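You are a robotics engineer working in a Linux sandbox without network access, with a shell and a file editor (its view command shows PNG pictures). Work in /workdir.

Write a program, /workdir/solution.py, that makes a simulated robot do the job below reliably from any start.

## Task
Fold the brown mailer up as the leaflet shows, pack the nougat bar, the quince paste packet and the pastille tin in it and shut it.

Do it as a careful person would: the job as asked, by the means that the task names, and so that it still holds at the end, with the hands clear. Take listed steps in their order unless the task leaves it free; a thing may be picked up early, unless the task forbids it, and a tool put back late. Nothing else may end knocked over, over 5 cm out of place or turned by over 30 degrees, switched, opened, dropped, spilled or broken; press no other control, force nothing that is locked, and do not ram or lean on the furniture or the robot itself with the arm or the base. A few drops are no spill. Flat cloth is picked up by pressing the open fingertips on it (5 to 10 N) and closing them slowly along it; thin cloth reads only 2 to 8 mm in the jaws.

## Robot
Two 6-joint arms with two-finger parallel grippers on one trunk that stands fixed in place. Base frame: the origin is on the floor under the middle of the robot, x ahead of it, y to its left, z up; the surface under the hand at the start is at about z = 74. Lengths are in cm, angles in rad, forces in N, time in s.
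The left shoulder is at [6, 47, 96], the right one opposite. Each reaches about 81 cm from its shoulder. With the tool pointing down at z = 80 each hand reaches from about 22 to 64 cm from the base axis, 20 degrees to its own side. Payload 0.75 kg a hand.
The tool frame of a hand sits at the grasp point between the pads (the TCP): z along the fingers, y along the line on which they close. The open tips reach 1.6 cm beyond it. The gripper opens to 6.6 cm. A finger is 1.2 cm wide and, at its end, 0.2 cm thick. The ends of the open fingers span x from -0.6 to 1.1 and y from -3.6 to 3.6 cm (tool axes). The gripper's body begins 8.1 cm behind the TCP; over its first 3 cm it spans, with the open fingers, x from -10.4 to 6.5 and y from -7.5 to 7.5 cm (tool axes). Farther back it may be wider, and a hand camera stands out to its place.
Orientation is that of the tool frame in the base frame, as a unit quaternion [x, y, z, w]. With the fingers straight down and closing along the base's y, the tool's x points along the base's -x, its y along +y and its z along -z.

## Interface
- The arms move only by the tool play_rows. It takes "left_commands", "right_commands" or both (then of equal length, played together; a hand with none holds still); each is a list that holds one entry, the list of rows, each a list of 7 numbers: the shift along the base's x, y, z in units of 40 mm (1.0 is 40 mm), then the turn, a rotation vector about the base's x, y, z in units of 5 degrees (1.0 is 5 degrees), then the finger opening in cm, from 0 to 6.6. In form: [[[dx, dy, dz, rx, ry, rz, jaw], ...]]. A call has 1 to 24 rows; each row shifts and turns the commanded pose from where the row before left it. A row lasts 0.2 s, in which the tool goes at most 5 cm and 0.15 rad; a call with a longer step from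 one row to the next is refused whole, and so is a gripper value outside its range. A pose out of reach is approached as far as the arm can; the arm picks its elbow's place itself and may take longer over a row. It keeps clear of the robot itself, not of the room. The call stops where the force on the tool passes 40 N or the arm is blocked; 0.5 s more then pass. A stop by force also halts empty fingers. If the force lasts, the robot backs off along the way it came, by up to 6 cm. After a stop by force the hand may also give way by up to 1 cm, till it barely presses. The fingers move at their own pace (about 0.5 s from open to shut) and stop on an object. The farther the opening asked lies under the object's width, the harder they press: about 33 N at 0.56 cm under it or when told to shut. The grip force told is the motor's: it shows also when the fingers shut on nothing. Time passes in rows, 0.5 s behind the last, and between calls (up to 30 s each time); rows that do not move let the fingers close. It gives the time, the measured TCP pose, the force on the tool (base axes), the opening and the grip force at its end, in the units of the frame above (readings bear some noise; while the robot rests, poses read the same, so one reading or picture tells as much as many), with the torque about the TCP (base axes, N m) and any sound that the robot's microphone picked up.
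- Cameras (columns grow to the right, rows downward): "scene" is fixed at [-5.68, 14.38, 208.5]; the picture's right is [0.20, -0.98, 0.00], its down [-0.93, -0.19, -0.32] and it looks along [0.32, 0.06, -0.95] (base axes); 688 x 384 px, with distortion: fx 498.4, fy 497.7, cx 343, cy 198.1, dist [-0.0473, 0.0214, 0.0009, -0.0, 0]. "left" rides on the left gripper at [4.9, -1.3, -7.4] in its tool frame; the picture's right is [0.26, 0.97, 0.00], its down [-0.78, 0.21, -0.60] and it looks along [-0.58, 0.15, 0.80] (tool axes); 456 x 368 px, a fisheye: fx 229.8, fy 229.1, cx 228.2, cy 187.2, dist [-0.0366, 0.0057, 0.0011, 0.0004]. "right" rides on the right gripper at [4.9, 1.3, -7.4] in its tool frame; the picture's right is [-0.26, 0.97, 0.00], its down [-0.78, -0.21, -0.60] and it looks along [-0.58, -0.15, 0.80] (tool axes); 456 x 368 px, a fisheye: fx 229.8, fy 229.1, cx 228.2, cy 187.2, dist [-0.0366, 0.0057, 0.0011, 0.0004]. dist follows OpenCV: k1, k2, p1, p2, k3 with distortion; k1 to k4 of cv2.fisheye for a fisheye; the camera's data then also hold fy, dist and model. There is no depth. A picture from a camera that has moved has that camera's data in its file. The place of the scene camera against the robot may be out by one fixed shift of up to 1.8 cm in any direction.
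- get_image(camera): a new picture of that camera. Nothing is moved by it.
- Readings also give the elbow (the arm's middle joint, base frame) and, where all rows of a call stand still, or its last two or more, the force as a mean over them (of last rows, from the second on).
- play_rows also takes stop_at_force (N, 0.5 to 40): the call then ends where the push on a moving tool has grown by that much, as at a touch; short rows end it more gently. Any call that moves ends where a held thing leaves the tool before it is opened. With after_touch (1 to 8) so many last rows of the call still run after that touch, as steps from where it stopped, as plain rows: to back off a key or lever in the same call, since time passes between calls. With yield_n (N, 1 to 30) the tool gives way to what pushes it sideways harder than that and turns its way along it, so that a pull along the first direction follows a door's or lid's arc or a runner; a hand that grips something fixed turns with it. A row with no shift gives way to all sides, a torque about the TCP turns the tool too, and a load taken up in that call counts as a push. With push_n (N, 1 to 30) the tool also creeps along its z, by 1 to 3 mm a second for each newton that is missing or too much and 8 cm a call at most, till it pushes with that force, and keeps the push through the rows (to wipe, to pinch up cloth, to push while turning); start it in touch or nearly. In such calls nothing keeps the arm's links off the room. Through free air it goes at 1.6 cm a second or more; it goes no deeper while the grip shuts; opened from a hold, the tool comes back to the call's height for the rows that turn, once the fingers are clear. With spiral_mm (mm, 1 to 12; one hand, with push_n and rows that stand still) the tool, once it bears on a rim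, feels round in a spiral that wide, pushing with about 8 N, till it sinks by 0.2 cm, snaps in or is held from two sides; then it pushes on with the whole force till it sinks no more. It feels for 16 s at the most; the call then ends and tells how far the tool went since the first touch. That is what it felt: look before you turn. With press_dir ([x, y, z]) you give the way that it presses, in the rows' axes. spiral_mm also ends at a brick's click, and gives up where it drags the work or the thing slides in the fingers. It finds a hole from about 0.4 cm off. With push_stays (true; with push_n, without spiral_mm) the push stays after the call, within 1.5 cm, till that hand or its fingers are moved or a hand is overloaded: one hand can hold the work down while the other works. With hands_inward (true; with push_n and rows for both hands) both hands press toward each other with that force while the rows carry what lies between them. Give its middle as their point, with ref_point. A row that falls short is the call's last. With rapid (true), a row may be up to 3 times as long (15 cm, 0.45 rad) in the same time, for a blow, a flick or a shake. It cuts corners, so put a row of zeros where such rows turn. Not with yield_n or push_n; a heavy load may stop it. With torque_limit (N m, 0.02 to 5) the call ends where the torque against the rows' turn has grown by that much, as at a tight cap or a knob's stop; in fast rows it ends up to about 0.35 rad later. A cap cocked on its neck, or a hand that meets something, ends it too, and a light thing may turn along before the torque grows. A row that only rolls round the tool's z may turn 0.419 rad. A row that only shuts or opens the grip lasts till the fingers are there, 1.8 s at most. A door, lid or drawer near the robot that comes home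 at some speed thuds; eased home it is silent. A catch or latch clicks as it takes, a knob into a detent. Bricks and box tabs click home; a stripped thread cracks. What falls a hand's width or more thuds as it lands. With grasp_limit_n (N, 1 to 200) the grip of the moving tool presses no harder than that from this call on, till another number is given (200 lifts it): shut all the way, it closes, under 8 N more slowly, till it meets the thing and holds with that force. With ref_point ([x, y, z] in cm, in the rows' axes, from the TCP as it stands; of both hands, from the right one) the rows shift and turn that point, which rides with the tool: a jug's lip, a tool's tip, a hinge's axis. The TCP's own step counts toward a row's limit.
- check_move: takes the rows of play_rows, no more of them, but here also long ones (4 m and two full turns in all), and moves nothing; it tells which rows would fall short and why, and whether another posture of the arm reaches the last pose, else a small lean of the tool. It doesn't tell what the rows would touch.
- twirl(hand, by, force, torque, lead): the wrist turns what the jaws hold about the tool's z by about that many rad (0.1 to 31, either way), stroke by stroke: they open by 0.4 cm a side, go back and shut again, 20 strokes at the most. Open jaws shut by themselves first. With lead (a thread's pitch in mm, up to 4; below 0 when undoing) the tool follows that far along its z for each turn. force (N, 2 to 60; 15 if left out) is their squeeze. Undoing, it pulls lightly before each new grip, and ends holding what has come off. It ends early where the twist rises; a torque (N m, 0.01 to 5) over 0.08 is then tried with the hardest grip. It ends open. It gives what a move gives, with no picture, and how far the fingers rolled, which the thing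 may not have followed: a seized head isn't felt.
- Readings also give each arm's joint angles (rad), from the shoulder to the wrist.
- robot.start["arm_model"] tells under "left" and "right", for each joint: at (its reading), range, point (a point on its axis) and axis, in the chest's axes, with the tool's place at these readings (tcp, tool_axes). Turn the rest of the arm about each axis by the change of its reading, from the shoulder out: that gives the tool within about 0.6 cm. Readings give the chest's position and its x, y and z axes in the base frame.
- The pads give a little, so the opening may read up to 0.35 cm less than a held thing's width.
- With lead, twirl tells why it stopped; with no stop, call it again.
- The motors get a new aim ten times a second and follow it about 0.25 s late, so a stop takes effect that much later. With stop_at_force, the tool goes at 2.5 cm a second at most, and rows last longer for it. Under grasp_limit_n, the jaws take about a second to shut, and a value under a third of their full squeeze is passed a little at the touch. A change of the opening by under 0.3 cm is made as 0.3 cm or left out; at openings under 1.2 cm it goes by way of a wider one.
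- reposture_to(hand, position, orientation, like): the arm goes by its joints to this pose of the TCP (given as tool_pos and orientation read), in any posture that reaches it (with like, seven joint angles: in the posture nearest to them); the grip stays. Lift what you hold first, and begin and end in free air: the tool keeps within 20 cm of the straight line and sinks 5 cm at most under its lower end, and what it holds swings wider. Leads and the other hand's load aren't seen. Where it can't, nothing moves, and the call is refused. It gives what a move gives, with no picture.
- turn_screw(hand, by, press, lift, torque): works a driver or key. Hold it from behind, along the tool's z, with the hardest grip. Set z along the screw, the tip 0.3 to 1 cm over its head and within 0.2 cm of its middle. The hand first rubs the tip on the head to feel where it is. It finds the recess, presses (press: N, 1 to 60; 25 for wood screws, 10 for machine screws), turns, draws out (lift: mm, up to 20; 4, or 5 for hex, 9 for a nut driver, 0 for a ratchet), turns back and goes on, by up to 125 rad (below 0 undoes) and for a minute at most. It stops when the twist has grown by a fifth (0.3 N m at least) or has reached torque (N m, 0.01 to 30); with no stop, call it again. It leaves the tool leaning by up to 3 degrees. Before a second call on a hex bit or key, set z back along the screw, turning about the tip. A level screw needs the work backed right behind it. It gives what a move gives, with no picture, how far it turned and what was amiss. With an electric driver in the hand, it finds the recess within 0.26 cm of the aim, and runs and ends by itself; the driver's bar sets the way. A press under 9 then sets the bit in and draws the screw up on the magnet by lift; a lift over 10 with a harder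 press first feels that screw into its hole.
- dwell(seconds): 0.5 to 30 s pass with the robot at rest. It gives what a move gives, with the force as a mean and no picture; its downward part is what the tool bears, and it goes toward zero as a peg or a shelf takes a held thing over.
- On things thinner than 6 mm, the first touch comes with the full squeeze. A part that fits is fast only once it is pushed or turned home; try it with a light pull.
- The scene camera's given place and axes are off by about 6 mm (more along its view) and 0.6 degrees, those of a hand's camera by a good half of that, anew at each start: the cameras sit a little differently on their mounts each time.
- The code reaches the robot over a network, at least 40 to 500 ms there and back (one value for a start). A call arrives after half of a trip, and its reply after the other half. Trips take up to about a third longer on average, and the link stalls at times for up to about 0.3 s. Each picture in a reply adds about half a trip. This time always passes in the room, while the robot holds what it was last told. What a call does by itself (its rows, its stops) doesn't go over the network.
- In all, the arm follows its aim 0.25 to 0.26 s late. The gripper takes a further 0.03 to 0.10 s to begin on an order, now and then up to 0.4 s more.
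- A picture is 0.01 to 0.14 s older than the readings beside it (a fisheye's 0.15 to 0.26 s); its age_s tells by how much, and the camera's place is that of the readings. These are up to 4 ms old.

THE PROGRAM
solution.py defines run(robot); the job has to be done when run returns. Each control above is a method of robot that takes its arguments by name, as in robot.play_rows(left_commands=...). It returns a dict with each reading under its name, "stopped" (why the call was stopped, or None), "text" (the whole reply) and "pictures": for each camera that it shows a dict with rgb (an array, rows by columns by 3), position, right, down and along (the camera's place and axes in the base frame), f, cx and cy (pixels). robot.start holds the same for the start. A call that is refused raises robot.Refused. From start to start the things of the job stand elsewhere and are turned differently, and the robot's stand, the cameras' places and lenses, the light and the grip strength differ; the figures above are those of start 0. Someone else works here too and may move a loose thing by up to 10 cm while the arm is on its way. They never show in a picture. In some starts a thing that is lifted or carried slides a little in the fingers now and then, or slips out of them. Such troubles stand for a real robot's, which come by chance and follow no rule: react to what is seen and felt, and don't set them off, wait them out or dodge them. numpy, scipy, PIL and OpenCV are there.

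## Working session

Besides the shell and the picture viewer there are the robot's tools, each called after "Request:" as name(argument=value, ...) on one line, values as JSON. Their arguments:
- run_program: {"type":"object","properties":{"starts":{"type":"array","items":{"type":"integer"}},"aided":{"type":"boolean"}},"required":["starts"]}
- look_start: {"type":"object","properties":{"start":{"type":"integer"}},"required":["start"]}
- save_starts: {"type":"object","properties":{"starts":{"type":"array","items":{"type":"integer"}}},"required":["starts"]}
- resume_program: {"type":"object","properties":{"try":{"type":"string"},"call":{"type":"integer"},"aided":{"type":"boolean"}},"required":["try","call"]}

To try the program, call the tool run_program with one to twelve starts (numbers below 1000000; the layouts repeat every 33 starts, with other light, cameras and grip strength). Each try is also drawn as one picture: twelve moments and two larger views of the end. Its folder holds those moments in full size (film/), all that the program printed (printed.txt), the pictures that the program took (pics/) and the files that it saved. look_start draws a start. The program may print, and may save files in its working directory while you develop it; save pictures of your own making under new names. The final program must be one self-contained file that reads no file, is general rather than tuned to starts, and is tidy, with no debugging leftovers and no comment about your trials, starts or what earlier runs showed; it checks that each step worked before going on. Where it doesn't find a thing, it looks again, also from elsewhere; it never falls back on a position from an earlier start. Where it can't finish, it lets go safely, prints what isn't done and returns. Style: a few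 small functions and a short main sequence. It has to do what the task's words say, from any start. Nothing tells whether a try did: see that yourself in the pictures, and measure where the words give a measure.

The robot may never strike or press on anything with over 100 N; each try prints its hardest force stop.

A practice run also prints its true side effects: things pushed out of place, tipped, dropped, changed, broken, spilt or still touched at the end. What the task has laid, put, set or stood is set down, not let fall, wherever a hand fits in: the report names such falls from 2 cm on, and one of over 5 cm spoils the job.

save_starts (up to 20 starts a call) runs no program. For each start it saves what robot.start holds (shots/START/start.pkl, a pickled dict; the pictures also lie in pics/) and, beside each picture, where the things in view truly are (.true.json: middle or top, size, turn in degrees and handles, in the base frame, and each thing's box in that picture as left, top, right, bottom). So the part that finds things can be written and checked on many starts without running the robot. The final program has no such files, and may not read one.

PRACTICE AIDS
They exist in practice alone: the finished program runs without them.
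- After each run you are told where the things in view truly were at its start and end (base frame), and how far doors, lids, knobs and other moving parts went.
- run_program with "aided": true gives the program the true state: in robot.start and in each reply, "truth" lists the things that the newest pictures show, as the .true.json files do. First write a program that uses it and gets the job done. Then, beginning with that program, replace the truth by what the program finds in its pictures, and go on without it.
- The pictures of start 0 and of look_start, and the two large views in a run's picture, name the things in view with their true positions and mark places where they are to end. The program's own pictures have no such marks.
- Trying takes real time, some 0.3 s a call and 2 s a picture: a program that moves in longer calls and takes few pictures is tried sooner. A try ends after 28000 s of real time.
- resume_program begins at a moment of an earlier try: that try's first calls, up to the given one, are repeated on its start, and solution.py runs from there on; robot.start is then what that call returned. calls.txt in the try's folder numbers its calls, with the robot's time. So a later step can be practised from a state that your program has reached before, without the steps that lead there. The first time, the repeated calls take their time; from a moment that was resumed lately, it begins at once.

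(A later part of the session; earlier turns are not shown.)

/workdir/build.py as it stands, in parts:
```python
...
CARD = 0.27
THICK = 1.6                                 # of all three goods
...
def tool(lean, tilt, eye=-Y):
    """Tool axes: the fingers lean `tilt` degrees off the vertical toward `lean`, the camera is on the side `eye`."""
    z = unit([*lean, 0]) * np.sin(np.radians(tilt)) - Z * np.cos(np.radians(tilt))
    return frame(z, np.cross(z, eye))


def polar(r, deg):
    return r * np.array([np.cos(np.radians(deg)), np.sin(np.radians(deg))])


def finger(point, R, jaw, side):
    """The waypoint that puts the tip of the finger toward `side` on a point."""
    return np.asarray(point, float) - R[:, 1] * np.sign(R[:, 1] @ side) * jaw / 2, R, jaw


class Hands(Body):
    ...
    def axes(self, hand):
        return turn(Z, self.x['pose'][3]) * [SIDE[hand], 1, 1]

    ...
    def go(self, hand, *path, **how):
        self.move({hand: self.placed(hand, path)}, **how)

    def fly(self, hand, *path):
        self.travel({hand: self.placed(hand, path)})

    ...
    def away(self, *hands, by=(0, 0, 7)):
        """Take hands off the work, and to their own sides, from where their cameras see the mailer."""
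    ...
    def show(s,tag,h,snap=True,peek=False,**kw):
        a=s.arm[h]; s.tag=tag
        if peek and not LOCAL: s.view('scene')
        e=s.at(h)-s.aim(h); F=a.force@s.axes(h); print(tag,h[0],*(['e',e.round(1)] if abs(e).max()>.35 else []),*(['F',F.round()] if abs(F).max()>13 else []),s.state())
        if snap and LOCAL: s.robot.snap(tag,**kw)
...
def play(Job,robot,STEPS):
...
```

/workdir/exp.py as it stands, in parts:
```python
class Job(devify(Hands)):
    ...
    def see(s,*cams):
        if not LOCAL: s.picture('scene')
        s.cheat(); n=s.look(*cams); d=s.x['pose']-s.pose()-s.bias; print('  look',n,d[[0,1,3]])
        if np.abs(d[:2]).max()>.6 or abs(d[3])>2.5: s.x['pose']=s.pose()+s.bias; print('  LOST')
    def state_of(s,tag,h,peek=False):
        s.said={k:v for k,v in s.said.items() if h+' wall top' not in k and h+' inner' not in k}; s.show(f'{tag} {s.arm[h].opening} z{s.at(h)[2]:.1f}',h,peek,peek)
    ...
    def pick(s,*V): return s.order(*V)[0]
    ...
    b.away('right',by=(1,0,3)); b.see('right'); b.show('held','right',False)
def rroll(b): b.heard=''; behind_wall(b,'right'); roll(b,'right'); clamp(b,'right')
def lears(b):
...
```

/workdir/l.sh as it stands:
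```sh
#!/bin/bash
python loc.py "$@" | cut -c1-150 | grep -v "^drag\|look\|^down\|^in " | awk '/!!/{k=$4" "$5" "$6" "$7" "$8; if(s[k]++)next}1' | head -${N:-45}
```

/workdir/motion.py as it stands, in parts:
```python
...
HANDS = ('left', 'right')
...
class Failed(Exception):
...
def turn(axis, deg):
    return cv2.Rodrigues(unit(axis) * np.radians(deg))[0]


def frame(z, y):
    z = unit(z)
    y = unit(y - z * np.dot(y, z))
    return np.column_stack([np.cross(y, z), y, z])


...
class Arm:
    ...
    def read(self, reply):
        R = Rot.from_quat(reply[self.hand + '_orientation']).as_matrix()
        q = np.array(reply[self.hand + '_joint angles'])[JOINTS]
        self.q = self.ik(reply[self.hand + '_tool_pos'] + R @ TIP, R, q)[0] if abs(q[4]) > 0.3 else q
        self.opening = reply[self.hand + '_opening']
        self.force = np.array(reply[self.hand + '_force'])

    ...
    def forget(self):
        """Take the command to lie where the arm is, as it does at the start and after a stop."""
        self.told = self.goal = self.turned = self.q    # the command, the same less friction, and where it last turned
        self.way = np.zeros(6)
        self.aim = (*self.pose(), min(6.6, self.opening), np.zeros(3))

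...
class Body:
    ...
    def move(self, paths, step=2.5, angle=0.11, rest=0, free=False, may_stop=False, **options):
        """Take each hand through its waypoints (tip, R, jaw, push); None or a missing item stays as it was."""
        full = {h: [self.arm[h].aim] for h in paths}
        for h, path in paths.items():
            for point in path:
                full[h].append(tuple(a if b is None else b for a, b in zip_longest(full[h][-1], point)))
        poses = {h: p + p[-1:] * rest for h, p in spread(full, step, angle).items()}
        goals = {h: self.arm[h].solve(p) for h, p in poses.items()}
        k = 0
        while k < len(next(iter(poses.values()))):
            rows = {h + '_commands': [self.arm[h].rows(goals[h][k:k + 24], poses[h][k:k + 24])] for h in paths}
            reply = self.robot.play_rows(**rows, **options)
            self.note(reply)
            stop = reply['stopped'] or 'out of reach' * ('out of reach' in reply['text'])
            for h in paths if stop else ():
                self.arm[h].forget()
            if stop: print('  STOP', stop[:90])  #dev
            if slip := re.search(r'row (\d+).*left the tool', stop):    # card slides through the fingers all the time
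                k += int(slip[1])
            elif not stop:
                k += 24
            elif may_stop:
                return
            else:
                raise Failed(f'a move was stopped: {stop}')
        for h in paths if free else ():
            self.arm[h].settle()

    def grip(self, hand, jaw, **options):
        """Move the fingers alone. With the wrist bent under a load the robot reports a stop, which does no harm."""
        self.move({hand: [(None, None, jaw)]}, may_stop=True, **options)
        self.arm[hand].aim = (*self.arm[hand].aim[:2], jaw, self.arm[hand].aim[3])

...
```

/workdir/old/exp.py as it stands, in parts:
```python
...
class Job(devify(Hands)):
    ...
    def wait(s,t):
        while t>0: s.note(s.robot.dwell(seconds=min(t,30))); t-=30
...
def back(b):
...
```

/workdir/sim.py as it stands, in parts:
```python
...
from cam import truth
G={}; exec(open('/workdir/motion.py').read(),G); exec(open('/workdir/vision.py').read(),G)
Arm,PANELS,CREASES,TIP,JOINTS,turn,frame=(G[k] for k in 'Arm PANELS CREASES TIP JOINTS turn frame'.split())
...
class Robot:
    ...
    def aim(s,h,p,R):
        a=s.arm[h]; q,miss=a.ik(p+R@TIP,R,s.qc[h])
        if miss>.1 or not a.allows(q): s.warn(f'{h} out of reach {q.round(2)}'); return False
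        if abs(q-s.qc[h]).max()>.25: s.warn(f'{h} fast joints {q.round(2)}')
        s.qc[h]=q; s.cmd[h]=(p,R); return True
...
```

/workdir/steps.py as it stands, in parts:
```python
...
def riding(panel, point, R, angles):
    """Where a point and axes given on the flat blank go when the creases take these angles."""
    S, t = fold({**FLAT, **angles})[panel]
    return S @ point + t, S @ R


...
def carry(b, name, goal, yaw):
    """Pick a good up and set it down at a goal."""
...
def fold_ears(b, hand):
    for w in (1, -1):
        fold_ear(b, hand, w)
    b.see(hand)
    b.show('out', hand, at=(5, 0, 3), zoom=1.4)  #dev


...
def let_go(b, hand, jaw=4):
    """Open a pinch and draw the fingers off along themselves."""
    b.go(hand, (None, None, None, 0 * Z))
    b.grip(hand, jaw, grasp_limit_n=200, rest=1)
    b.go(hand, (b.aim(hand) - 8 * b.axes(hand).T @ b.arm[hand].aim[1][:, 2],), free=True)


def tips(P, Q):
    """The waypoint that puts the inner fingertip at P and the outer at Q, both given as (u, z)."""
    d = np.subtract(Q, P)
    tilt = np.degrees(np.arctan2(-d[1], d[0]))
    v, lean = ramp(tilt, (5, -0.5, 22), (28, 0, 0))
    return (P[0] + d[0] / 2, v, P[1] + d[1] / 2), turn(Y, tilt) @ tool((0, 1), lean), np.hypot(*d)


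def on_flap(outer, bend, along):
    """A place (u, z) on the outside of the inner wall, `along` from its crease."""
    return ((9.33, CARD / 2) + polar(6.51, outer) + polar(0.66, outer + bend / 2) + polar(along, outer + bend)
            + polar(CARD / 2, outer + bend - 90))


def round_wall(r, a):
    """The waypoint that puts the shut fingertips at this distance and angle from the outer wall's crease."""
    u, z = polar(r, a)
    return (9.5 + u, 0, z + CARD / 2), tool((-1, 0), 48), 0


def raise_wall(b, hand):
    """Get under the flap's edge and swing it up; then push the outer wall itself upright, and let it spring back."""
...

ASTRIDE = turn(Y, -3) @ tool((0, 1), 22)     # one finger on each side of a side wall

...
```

View /workdir/tmp/a.png

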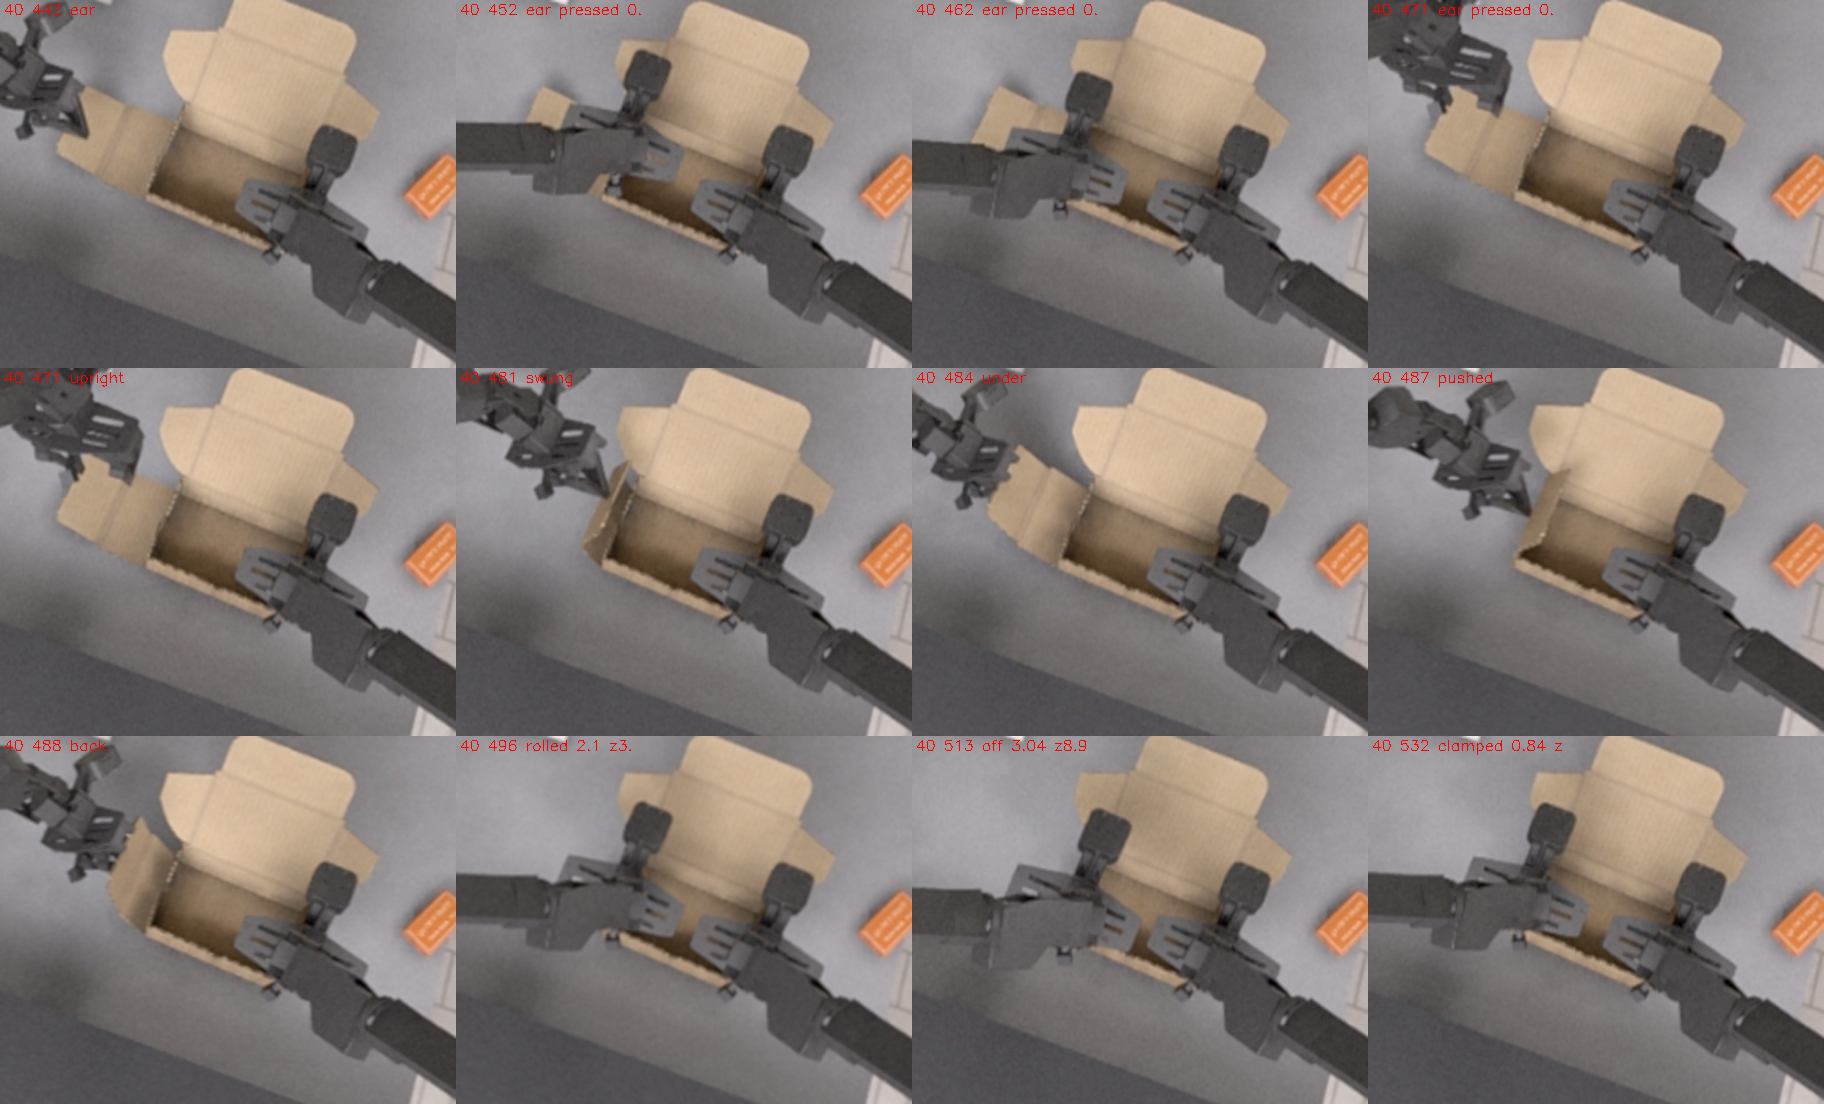

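```bash
cd /workdir
python - <<'E'
s=open('motion.py').read()
s=s.replace('''            for h in paths if stop else ():
                self.arm[h].forget()
''','''            if stop:
                self.regain([h for h in HANDS if h not in paths])
''')
s=s.replace('''    def grip(self, hand, jaw, **options):''','''    def regain(self, idle):
        """A stop cancels the commands of both hands: give an idle hand its push back."""
        pushes = {h: [self.arm[h].aim] for h in idle if self.arm[h].aim[3].any()}
        for arm in self.arm.values():
            arm.forget()
        if pushes:
            self.move(pushes, may_stop=True)

    def grip(self, hand, jaw, **options):''')
open('motion.py','w').write(s)
s=open('steps.py').read()
old=s[s.index("ASTRIDE = "):]
new='''ASTRIDE = tool((0, 1), 22)                  # one finger on each side of a side wall


def behind_wall(b, hand):
    """Bring the shut fingers behind an outer wall that stands half raised."""
    b.fly(hand, round_wall(18, 40))
    b.fly(hand, round_wall(18, 22), round_wall(15, 9))
    b.go(hand, round_wall(9, 11), round_wall(7, 12), round_wall(5.6, 20), round_wall(5.6, 35), step=1.5)


def roll(b, hand):
    """Carry the flap up, over and down with one finger while the other backs the outer wall; then work the tabs into their slots."""
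    path = [*(round_wall(5.7, a) for a in (55, 70, 86)), tips((10, 7.6), (10.6, 5.8))]
    for bend, along, z in ((45, 3, 5.8), (70, 3, 5.2), (95, 3, 4.7), (120, 3.5, 4), (148, 4.6, 2.9)):
        path.append(tips(on_flap(88, bend, along), polar(z, 88) + (9.5, CARD / 2)))
    b.go(hand, *path, step=0.7, may_stop=True)
    b.state_of('rolled', hand, True)  #dev
    b.wait(b.pick(0.5, 6))
    b.go(hand, ((9, -0.5, 3.1), turn(Y, -3) @ ASTRIDE, 1.2), step=0.4, angle=0.03, may_stop=True)
    b.state_of('near', hand)  #dev
    b.grip(hand, 0, grasp_limit_n=8, rest=1)
    b.go(hand, ((9, -0.5, 2.4), None, None, -13 * Z), step=0.4, may_stop=True)
    b.state_of('wiped', hand)  #dev
    b.go(hand, ((9.5, -0.5, 2.2), turn(Y, -15) @ ASTRIDE), angle=0.04, rest=4, grasp_limit_n=200, may_stop=True)
    b.state_of('turned', hand)  #dev
    let_go(b, hand, 3.2)
    b.state_of('off', hand, True)  #dev


def press_wall(b, hand, u, force):
    """Lay the shut fingers across the top of a side wall, with their tips at u, and press."""
    b.fly(hand, ((u + 1, 0, 11), tool((-1, 0), 48), 0), ((u, 0, 8.2),))
    b.go(hand, ((u, 0, 6.3), None, None, -force * Z), step=0.7, rest=2, may_stop=True)
    b.state_of('pressed', hand)  #dev


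def latch(b, hand):
    for again in range(4):
        b.heard = ''
        if again:
            behind_wall(b, hand)
        roll(b, hand)
        press_wall(b, hand, 7.2, 14)
        b.go(hand, (None, None, None, 0 * Z), ((9, 0, 11),), free=True)
        if 'click' in b.heard:
            return
    raise Failed(f'the {hand} wall does not latch')


def clamp(b, hand):
    """Pinch a finished side wall, and press the box on the table with it."""
    b.fly(hand, ((9, -3.5, 10.5), ASTRIDE, 4), ((9, -2.3, 7.5),))
    b.go(hand, ((9, -0.5, 3),), step=1.5)
    b.grip(hand, 0, rest=1)
    b.go(hand, (None, None, None, -17 * Z), rest=1, may_stop=True)
    b.state_of('clamped', hand, True)  #dev


def pack(b):
    for layer, name in enumerate(('nougat bar', 'quince paste packet', 'pastille tin')):
        carry(b, name, b.x['pose'][:3] + b.axes('right') @ (0, 0.2, CARD + layer * THICK), b.x['pose'][3])


WING = np.array([8.25, 18.7, CARD / 2]), X, frame(turn(Z, 20) @ -X, Z)      # of each of the lid's flaps: a point of
TUCK = np.array([3, 23.1, CARD / 2]), Y, frame(turn(Z, -45) @ -Y, Z)        # its crease, the way out, the tool's axes
UPRIGHT = -8                                # the lid's angle while its flaps are folded


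def on_lid(flap, out, front, back, lid, lean=0):
    """The waypoint that puts the fingertips this far out from a flap's crease and before the lid."""
    crease, way, R = flap
    R = turn(X, lean) @ R
    point = crease + out * way + (front + back) / 2 * Z + np.tan(np.radians(lean)) * (front - back) / 2 * Y * 1
    return *riding('lid', point, R, {'back': 89, 'lid': lid}), (front - back) / np.cos(np.radians(lean))


def hold_lid(b, hand):
    """Pinch the lid across its flat wing, and stand it up."""
    lid = b.x['lid']
    b.fly(hand, on_lid(WING, 9, 3.3, -3.3, lid))
    b.go(hand, on_lid(WING, -2, 3.3, -3.3, lid), step=2)
    b.grip(hand, 0, rest=1)
    b.go(hand, (None, None, None, -3 * Z), *(on_lid(WING, -2, 0, 0, a) for a in np.linspace(lid, UPRIGHT, 4)),
         (None, None, None, -12 * Z), step=1.5, rest=1, may_stop=True)
    b.show(f'lid held {b.arm[hand].opening}', hand, peek=True, **LIDVIEW)  #dev


def bend_flap(b, hand, flap, top):
    """Swing a flap forward with one finger, while the other stays behind the lid."""
    def behind(a):
        out, front = polar(3.8, a) + polar(CARD / 2, a - 90)
        return on_lid(flap, out, front, -0.6, UPRIGHT)

    b.fly(hand, on_lid(flap, 11, -2, -2, UPRIGHT))
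    b.go(hand, on_lid(flap, 4, -2, -2, UPRIGHT), *map(behind, np.linspace(0, top, 10)), step=1.3, may_stop=True)


def fold_wing(b, hand):
    """Fold a wing flat on the lid and keep the two pinched."""
    bend_flap(b, hand, WING, 150)
    b.grip(hand, 0, rest=2)
    b.show(f'wing {b.arm[hand].opening}', hand, peek=True, **LIDVIEW)  #dev


def shut(b):
    hold_lid(b, 'left')
    fold_wing(b, 'right')
    b.go('right', (None, None, None, -12 * Z), may_stop=True)
    let_go(b, 'left', 5)
    b.go('left', on_lid(WING, 11, 2.5, -2.5, UPRIGHT), free=True)
    fold_wing(b, 'left')
    let_go(b, 'left', 6)
    b.go('left', on_lid(WING, 9, 3, -3, UPRIGHT), on_lid(TUCK, 9, 0, 0, UPRIGHT)[:1], free=True) if 0 else 0  #dev
    bend_flap(b, 'left', TUCK, 116)
    b.show('tuck', 'left', peek=True, **LIDVIEW)  #dev
    let_go(b, 'right', 5)
    press_wall(b, 'right', 8.2, 12)
    b.show('wedged', 'left', peek=True, **LIDVIEW)  #dev
    b.go('left', *(on_lid(TUCK, -1.6, 3.2, -0.15, a, -0.3 * max(0, a)) for a in np.linspace(UPRIGHT, 50, 7)), step=1.2, may_stop=True)
    b.show('lid 50', 'left', peek=True, **LIDVIEW)  #dev
    b.go('left', *(on_lid(TUCK, -1.5, 2.9, -0.15, a, -0.4 * a) for a in (58, 69)), step=1, may_stop=True)
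    b.show('lid 69', 'left', peek=True, **LIDVIEW)  #dev
    b.go('right', (None, None, None, 0 * Z), ((12, 0, 10),), free=True)

    def pushing(a, jaw):
        point, _ = riding('lid', (3, 20.3, 0), np.eye(3), {'back': 89, 'lid': a})
        return finger(point, turn(X, 15) @ tool((-1, 0), 40, X), jaw, Y)

    b.go('left', pushing(70, 6), pushing(80, 6), pushing(91, 6), (None, None, None, -7 * Z), step=1, may_stop=True)
    b.show('home', 'left', peek=True, **LIDVIEW)  #dev
    b.wait(15)
    b.away(*HANDS, by=(1, 0, 6))
    b.show('shut', 'left', peek=True, **LIDVIEW)  #dev
LIDVIEW = dict(eye=(30, -30, 32), at=(0, 2, 10), zoom=1.1)  #dev
'''
s=s.replace(old,new)
open('steps.py','w').write(s)
s=open('exp.py').read()
s=s[:s.index("def rroll(")]+'''def rroll(b): behind_wall(b,'right'); latch(b,'right')
def lears(b):
    clamp(b,'right'); let_go(b,'left'); b.away('left',by=(1,0,3)); b.see('left'); b.show('switched','left',peek=True); fold_ears(b,'left')
def free(b):
    let_go(b,'right'); b.away(*HANDS,by=(1,0,3))
    b.see(*HANDS); b.show('free','right')
STEPS=[('place',place),('sides',crease_sides),('crease',crease_front),('front',fold_front),('back',fold_back),('rears',rears),
 ('rwall',lambda b:raise_wall(b,'right')),('pinch',pinch),('rroll',rroll),('lears',lears),('lwall',lambda b:raise_wall(b,'left')),('lroll',lambda b:latch(b,'left')),('free',free),('pack',pack),('shut',shut)]
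def run(robot): play(Start,robot,STEPS)
'''
open('exp.py','w').write(s)
E
N=90 ./l.sh 26 - at=rroll ck=t; sed -n 28,100p sim.py | cut -c1-420
```

```text
== rroll 180 360
rolled 3.36 z3.5 r e [-0.3  0.2  0.4] F [14. -5.  7.] box[ 0.5 -0.3  1.9] Ro=89 Rt=94 Ri=51 Lbe=-0 Lw=16
near 1.31 z3.4 r e [-0.4  0.1  0.3] F [13. -5.  6.] box[ 0.5 -0.3  1.8] Rt=89 Ri=85 Rbe=89
TEXT [' a click']
wiped 0.92 z2.7 r F [-0.  1. 20.] box[ 0.5 -0.3  1.8] Rt=87 Ri=94
turned 1.48 z2.4 r e [-0.4  0.1  0.2] F [22. -9. 18.] box[ 0.5 -0.3  1.7] Rt=86 Ri=95
off 3.2 z9.4 r box[ 0.6 -0.4  1.9] lid=-49 Rt=85 Ri=92
pressed 0 z6.5 r F [ 8. -7. 26.] box[ 0.6 -0.4  1.9] Rt=88 Ri=90
== lears 196 396
clamped 0.82 z2.9 r F [-2.  0. 19.] box[ 0.6 -0.2  1.1] lid=-52 Rt=87 Ri=94
switched l F [-5. 14. -3.]  B=83 Lw=10
ear l box[0.  0.4 0.9] F=84 Rt=84 Ri=97 Lbe=169
ear l box[ 0.5  0.6 -1.1] Lfe=148 Lbe=93
out l  Lfe=80
== lwall 216 438
swung l  Lo=53 Lt=17 Li=41
under l  Lo=24 Lt=6 Li=24
pushed l e [ 0.4  0.1 -0.1]  Lo=91 Lfe=90
back l e [ 0.3 -0.1 -0.5]  Lo=53 Lfe=81
== lroll 221 452
   !! call 42: near left rail / right rail 2
rolled 3.36 z3.5 l e [-0.2  0.3  0.5]  Lo=89 Lt=91 Li=55 Lfe=89 Lbe=89
near 1.28 z3.4 l  Lt=90 Li=85
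TEXT [' a click']
wiped 0.88 z2.7 l F [-1.  1. 20.]  Lt=87 Li=93
turned 1.41 z2.5 l e [-0.4  0.2  0.3] F [ 17. -10.  19.]  Lt=85 Li=95
off 3.2 z9.4 l  Lt=85 Li=92
pressed 0 z6.5 l F [ 7. -8. 25.]  Lt=87 Li=90
== free 234 479
free r  Ri=93
== pack 242 487
  good nougat bar left [24.71 37.11 74.45] 155.65890502929688 (array([24.71, 36.96,  0.  ]), 156.16126251220703, np.float64(0.26558074951172017)) [24.
   !! call 66: near left eye / platform 2
gripped 3.6 l F [ 3.  2. 15.]  
   !! call 70: near left d405 / right finger1 0
set [40.3, 0.6, 75.1] [40.31  0.48 74.27] l  
  good quince paste packet right [ 48.8  -22.6   74.45] 180.0 (array([ 48.8, -22.8,   0. ]), 0.0, np.float64(0.0999992370605467)) [48.6, -22.9, 74.8] 
gripped 4.5 r  
   !! call 83: near left link4 / right eye -3
   !! call 83: force in row 22
  STOP force in row 22
FAILED a move was stopped: force in row 22
failed r  
time 536.3
real 56 calls 83 hardest 44
    def panel(n,origin):
        nonlocal A
        p,o=PANELS[n]; here=np.array([*o[0],.135]) if p else np.zeros(3); area=cv2.contourArea(o.astype(np.float32)); L=np.linalg.norm(o[1]-o[0]); MY=par['my']*L/100; K=MY/.26
        attr=f'name="{n}" mass="{area*par["rho"]/1000}" rgba=".68 .56 .39 1" friction="{par["mu"]}" contype="1" conaffinity="1"'
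        if len(o)==4 and 'inner' not in n or n=='tuck': g=f'<geom type="box" pos="{f(np.r_[(o.max(0)+o.min(0))/2,.135]-here,.01)}" size="{f(np.r_[(o.max(0)-o.min(0))/2,.135],.01)}" {attr} {"group=%r"%"3" if n=="tuck" else ""}/>'
        else: g=f'<geom type="mesh" mesh="{n}" {attr}/>'
        A+=f'<mesh name="{n}" vertex="{f([np.r_[q,w]-here for q in o for w in(0,.27)],.01)}"/>'
        if n=='tuck': g+='<geom type="mesh" mesh="tuck" contype="0" conaffinity="0" mass="0" rgba=".68 .56 .39 1"/>'
        kids=''.join(panel(c,here) for c in PANELS if PANELS[c][0]==n)
        if not p: return g+kids
        hi=par['roll'] if n.endswith((' top',' inner')) else par['top']
        return f'<body name="{n}" pos="{f(here-origin,.01)}"><joint name="{n}" axis="{f([*(o[1]-o[0]),0])}" stiffness="{K}" damping="{MY*.12}" armature="1e-5" frictionloss="{MY*par["fric"]}" solreffriction=".004 1" solimpfriction=".9999 .9999 .001" range="{f(np.radians([par["neg"],hi]))}" solreflimit=".004 1" solimplimit=".99 .999 .001"/>{g}{kids}</body>'
    m=T['brown mailer']; B+=f'<body name="base" pos="{f([*m["centre"][:2],74],.01)}" quat="{quat(turn([0,0,1],m["yaw"]))}"><freejoint name="base"/>{panel("base",None)}</body>'
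    for s,sg in(('left',-1),('right',1)): EQ+=f'<connect name="{s} tab" site1="{s} a" site2="{s} b" active="false" solref=".02 1"/>'; B=B.replace(f'<joint name="{s} inner"',f'<site name="{s} a" pos="{sg*.0642} {-sg*.054} 0"/><joint name="{s} inner"').replace('<freejoint name="base"/>',f'<freejoint name="base"/><site name="{s} b" pos="{sg*.0867} 0 .00225"/>')
    for n,(ms,c) in GOODS.items():
        t=T[n]; B+=f'<body name="{n}" pos="{f(t["centre"],.01)}" quat="{quat(turn([0,0,1],t["yaw"]))}"><freejoint name="{n}"/><geom name="{n}" type="box" size="{f(t["size"],.005)}" mass="{ms}" rgba="{c} 1" friction=".5" contype="1" conaffinity="1"/></body>'
    return f'''<mujoco><compiler angle="radian"/><option timestep=".001" integrator="implicitfast" cone="elliptic" impratio="10"/><default><geom solref=".003 1" solimp=".98 .999 .001" friction=".3"/></default><asset>{A}</asset><worldbody>
    <geom name="table" type="plane" size="2 2 .1" pos="0 0 .74" rgba=".58 .58 .6 1" contype="1" conaffinity="1"/><geom name="platform" type="box" size=".2 .6 .03" pos="-.04 0 .803" rgba=".18 .18 .19 1" contype="0" conaffinity="0"/>{B}</worldbody><equality>{EQ}</equality><actuator>{ACT}</actuator></mujoco>'''
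RAYS={}
def rays(c):
    key=(c['model'],c['f'],c['cx'])
    if key not in RAYS:
        H,W=c['rgb'].shape[:2]; u,v=np.meshgrid(np.arange(W),np.arange(H)); K=np.array([[c['f'],0,c['cx']],[0,c['fy'],c['cy']],[0,0,1]])
        if c['model']=='fisheye':
            a,b=(u-c['cx'])/c['f'],(v-c['cy'])/c['fy']; r=np.hypot(a,b)+1e-9; t=r.copy(); k=c['dist']
            for _ in range(8): t=r/np.polyval([k[3],k[2],k[1],k[0],1],t*t)
            RAYS[key]=np.dstack([a/r*np.sin(t),b/r*np.sin(t),np.cos(t)]),r<1.0
        else:
            p=cv2.undistortPoints(np.dstack([u,v]).reshape(-1,1,2).astype(float),K,np.array(c['dist'])).reshape(H,W,2); RAYS[key]=np.dstack([p,0*u+1]),u>=0
    return RAYS[key]
class Robot:
    class Refused(Exception): pass
    def __init__(s,i,par={},pose=None,seed=0,pics=True):
        st=pickle.load(open(f'/workdir/shots/{i%33}/start.pkl','rb')); T=truth(i%33); s.par={**PAR,**par}; s.rng=r=np.random.default_rng(i+seed)
        for n in GOODS: T.setdefault(n,dict(truth(0)[n],centre=[60,-20,74.8]))
        if pose:
            T['brown mailer'].update(centre=[pose[0],pose[1],74.1],yaw=pose[2])
            for n,c in zip(GOODS,((30,52),(28,-45),(42,50))): T[n].update(centre=[*c,74.8])
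        s.m=m=mujoco.MjModel.from_xml_string(xml(st,T,s.par)); s.d=d=mujoco.MjData(m); s.arm={h:Arm(st,h) for h in HANDS}; s.st=st; s.pics=pics
        s.qi={h:[m.joint(f'{h}{j}').qposadr[0] for j in range(6)] for h in HANDS}; s.ci=np.array([m.joint(n).qposadr[0] for n in CREASES]); s.ji=np.array([m.joint(n).id for n in CREASES]); s.K0=m.jnt_stiffness[s.ji].copy(); s.top=np.array([np.zeros(len(CREASES)),np.full(len(CREASES),.26)])
        s.zero={h:r.normal(size=6)*np.radians([.4,.2,.3,.6,1.5,.8]) for h in HANDS}; s.mount={h:r.normal(size=3)*[.3,.22,.4] for h in HANDS}; s.scene=r.normal(size=6)*[.7,.7,.7,.006,.006,.006]
        s.cmd={};s.qc={};s.jaw={};s.cam={};s.stay={h:None for h in HANDS}; s.film=[]; s.warned=set(); s.n=0; s.hard=0
        for h,a in s.arm.items():
            s.qc[h]=a.q.copy(); p,R,_=a.fk(a.q); s.cmd[h]=(p-R@TIP,R); s.jaw[h]=6.6; d.qpos[s.qi[h]]=a.q+s.zero[h]
            for sg in(-1,1): d.joint(f'{h}f{sg}').qpos=.033
            c=st['pictures'][h]; s.cam[h]=(c['position']-s.cmd[h][0])@R,R.T@np.array([c[k] for k in('right','down','along')]).T
        s.run(.3); s.start={**st,**s.rep(),'pictures':{c:s.picture(c) for c in('left','right','scene')}}
    def store(s,name,mark):
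        d=s.d; pickle.dump((mark,{k:getattr(d,k).copy() for k in('qpos','qvel','ctrl','eq_active','qacc_warmstart')},d.time,s.top,s.cmd,s.qc,s.jaw),open(s.key+name+'.pkl','wb'))
    def load(s,name):
        mark,D,s.d.time,s.top,s.cmd,s.qc,s.jaw=pickle.load(open(s.key+name+'.pkl','rb'))
        for k,v in D.items(): getattr(s.d,k)[:]=v
        s.crease(); mujoco.mj_forward(s.m,s.d); return mark
    def crease(s):
        q=s.d.qpos[s.ci]; ref,lim=s.top; need=np.maximum(.21,abs(q)*.4+np.minimum(.24,.1+abs(q)*.13)); y=(abs(q-ref)>need)&((q*ref<0)|(abs(q)>abs(ref))); ref[y]=np.clip(ref,q-need,q+need)[y]; lim[y]=np.maximum(lim,need)[y]
        slow=np.maximum(.21,need-.17); y=(abs(q-ref)>slow)&(abs(q)>abs(ref))&(q*ref>=0); ref[y]+=(np.clip(ref,q-slow,q+slow)-ref)[y]*.01/6
        K=s.K0*(.26/lim)**s.par['soft']; s.m.qpos_spring[s.ci]=ref; s.m.jnt_stiffness[s.ji]=K; s.m.dof_frictionloss[s.m.jnt_dofadr[s.ji]]=K*np.minimum(.08,lim*.25)
    def q(s,h): return s.d.qpos[s.qi[h]]-s.zero[h]
    def force(s,h,real=False):
        p,R,J=s.arm[h].fk(s.q(h)); J=J.copy(); J[:3]=(J[:3]+np.cross(J[3:].T,-R@TIP).T)/100
        tau=s.d.qfrc_constraint[s.qi[h]]
        M=lambda t:np.linalg.solve(J@J.T+np.diag([0,0,0,1,1,1])*1e-3+1e-6*np.eye(6),J@t)[:3]; f=M(.7*np.clip(tau,-FR,FR))
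        return M(np.sign(tau)*np.maximum(abs(tau)-FR*1.05,0))+(0 if real else f*min(1,22/(np.linalg.norm(f)+1e-9)))
    def run(s,t):
        m,d=s.m,s.d
        for _ in range(round(t/.02)):
            for h in HANDS:
                i=m.actuator(f'{h}0').id; goal=s.qc[h]+s.zero[h]; d.ctrl[i:i+6]=goal if d.time==0 else d.ctrl[i:i+6]+(goal-d.ctrl[i:i+6])*.17
                j=(s.jaw[h]-.56*(s.jaw[h]<.05))/200; d.ctrl[i+6]=j if d.time==0 else d.ctrl[i+6]+np.clip(j-d.ctrl[i+6],-.0014,.0014)
                if s.jaw[h]<.05 and d.joint(f'{h}f1').qpos[0]<.0002: d.ctrl[i+6]=0
            mujoco.mj_step(m,d,10); s.crease(); mujoco.mj_step(m,d,10); s.crease()
            for side in HANDS:
                e=m.equality(side+' tab').id
```

```bash
cd /workdir; ls; wc -l motion.py vision.py hands.py steps.py dev.py exp.py
```

```text
build.py
cam.py
comp.py
dev.py
exp.py
exp2.py
exp_.py
exp_main.py
fake.py
fing.py
fing2.py
fing3.py
fitfric.py
fitk.py
hands.py
jt.py
kin.py
l.sh
lg.sh
lib0.py
loc.py
log.txt
mk.py
mont.py
motion.py
old
parts
pics
pnp.py
prim.py
rp.py
rq.py
runs
shots
sim.py
solution.py
start0
steps.py
sv.py
tmp
top.py
tr.py
vision.py
vt.py
vt2.py
  236 motion.py
  284 vision.py
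   99 hands.py
  471 steps.py
   71 dev.py
   30 exp.py
 1191 total
```

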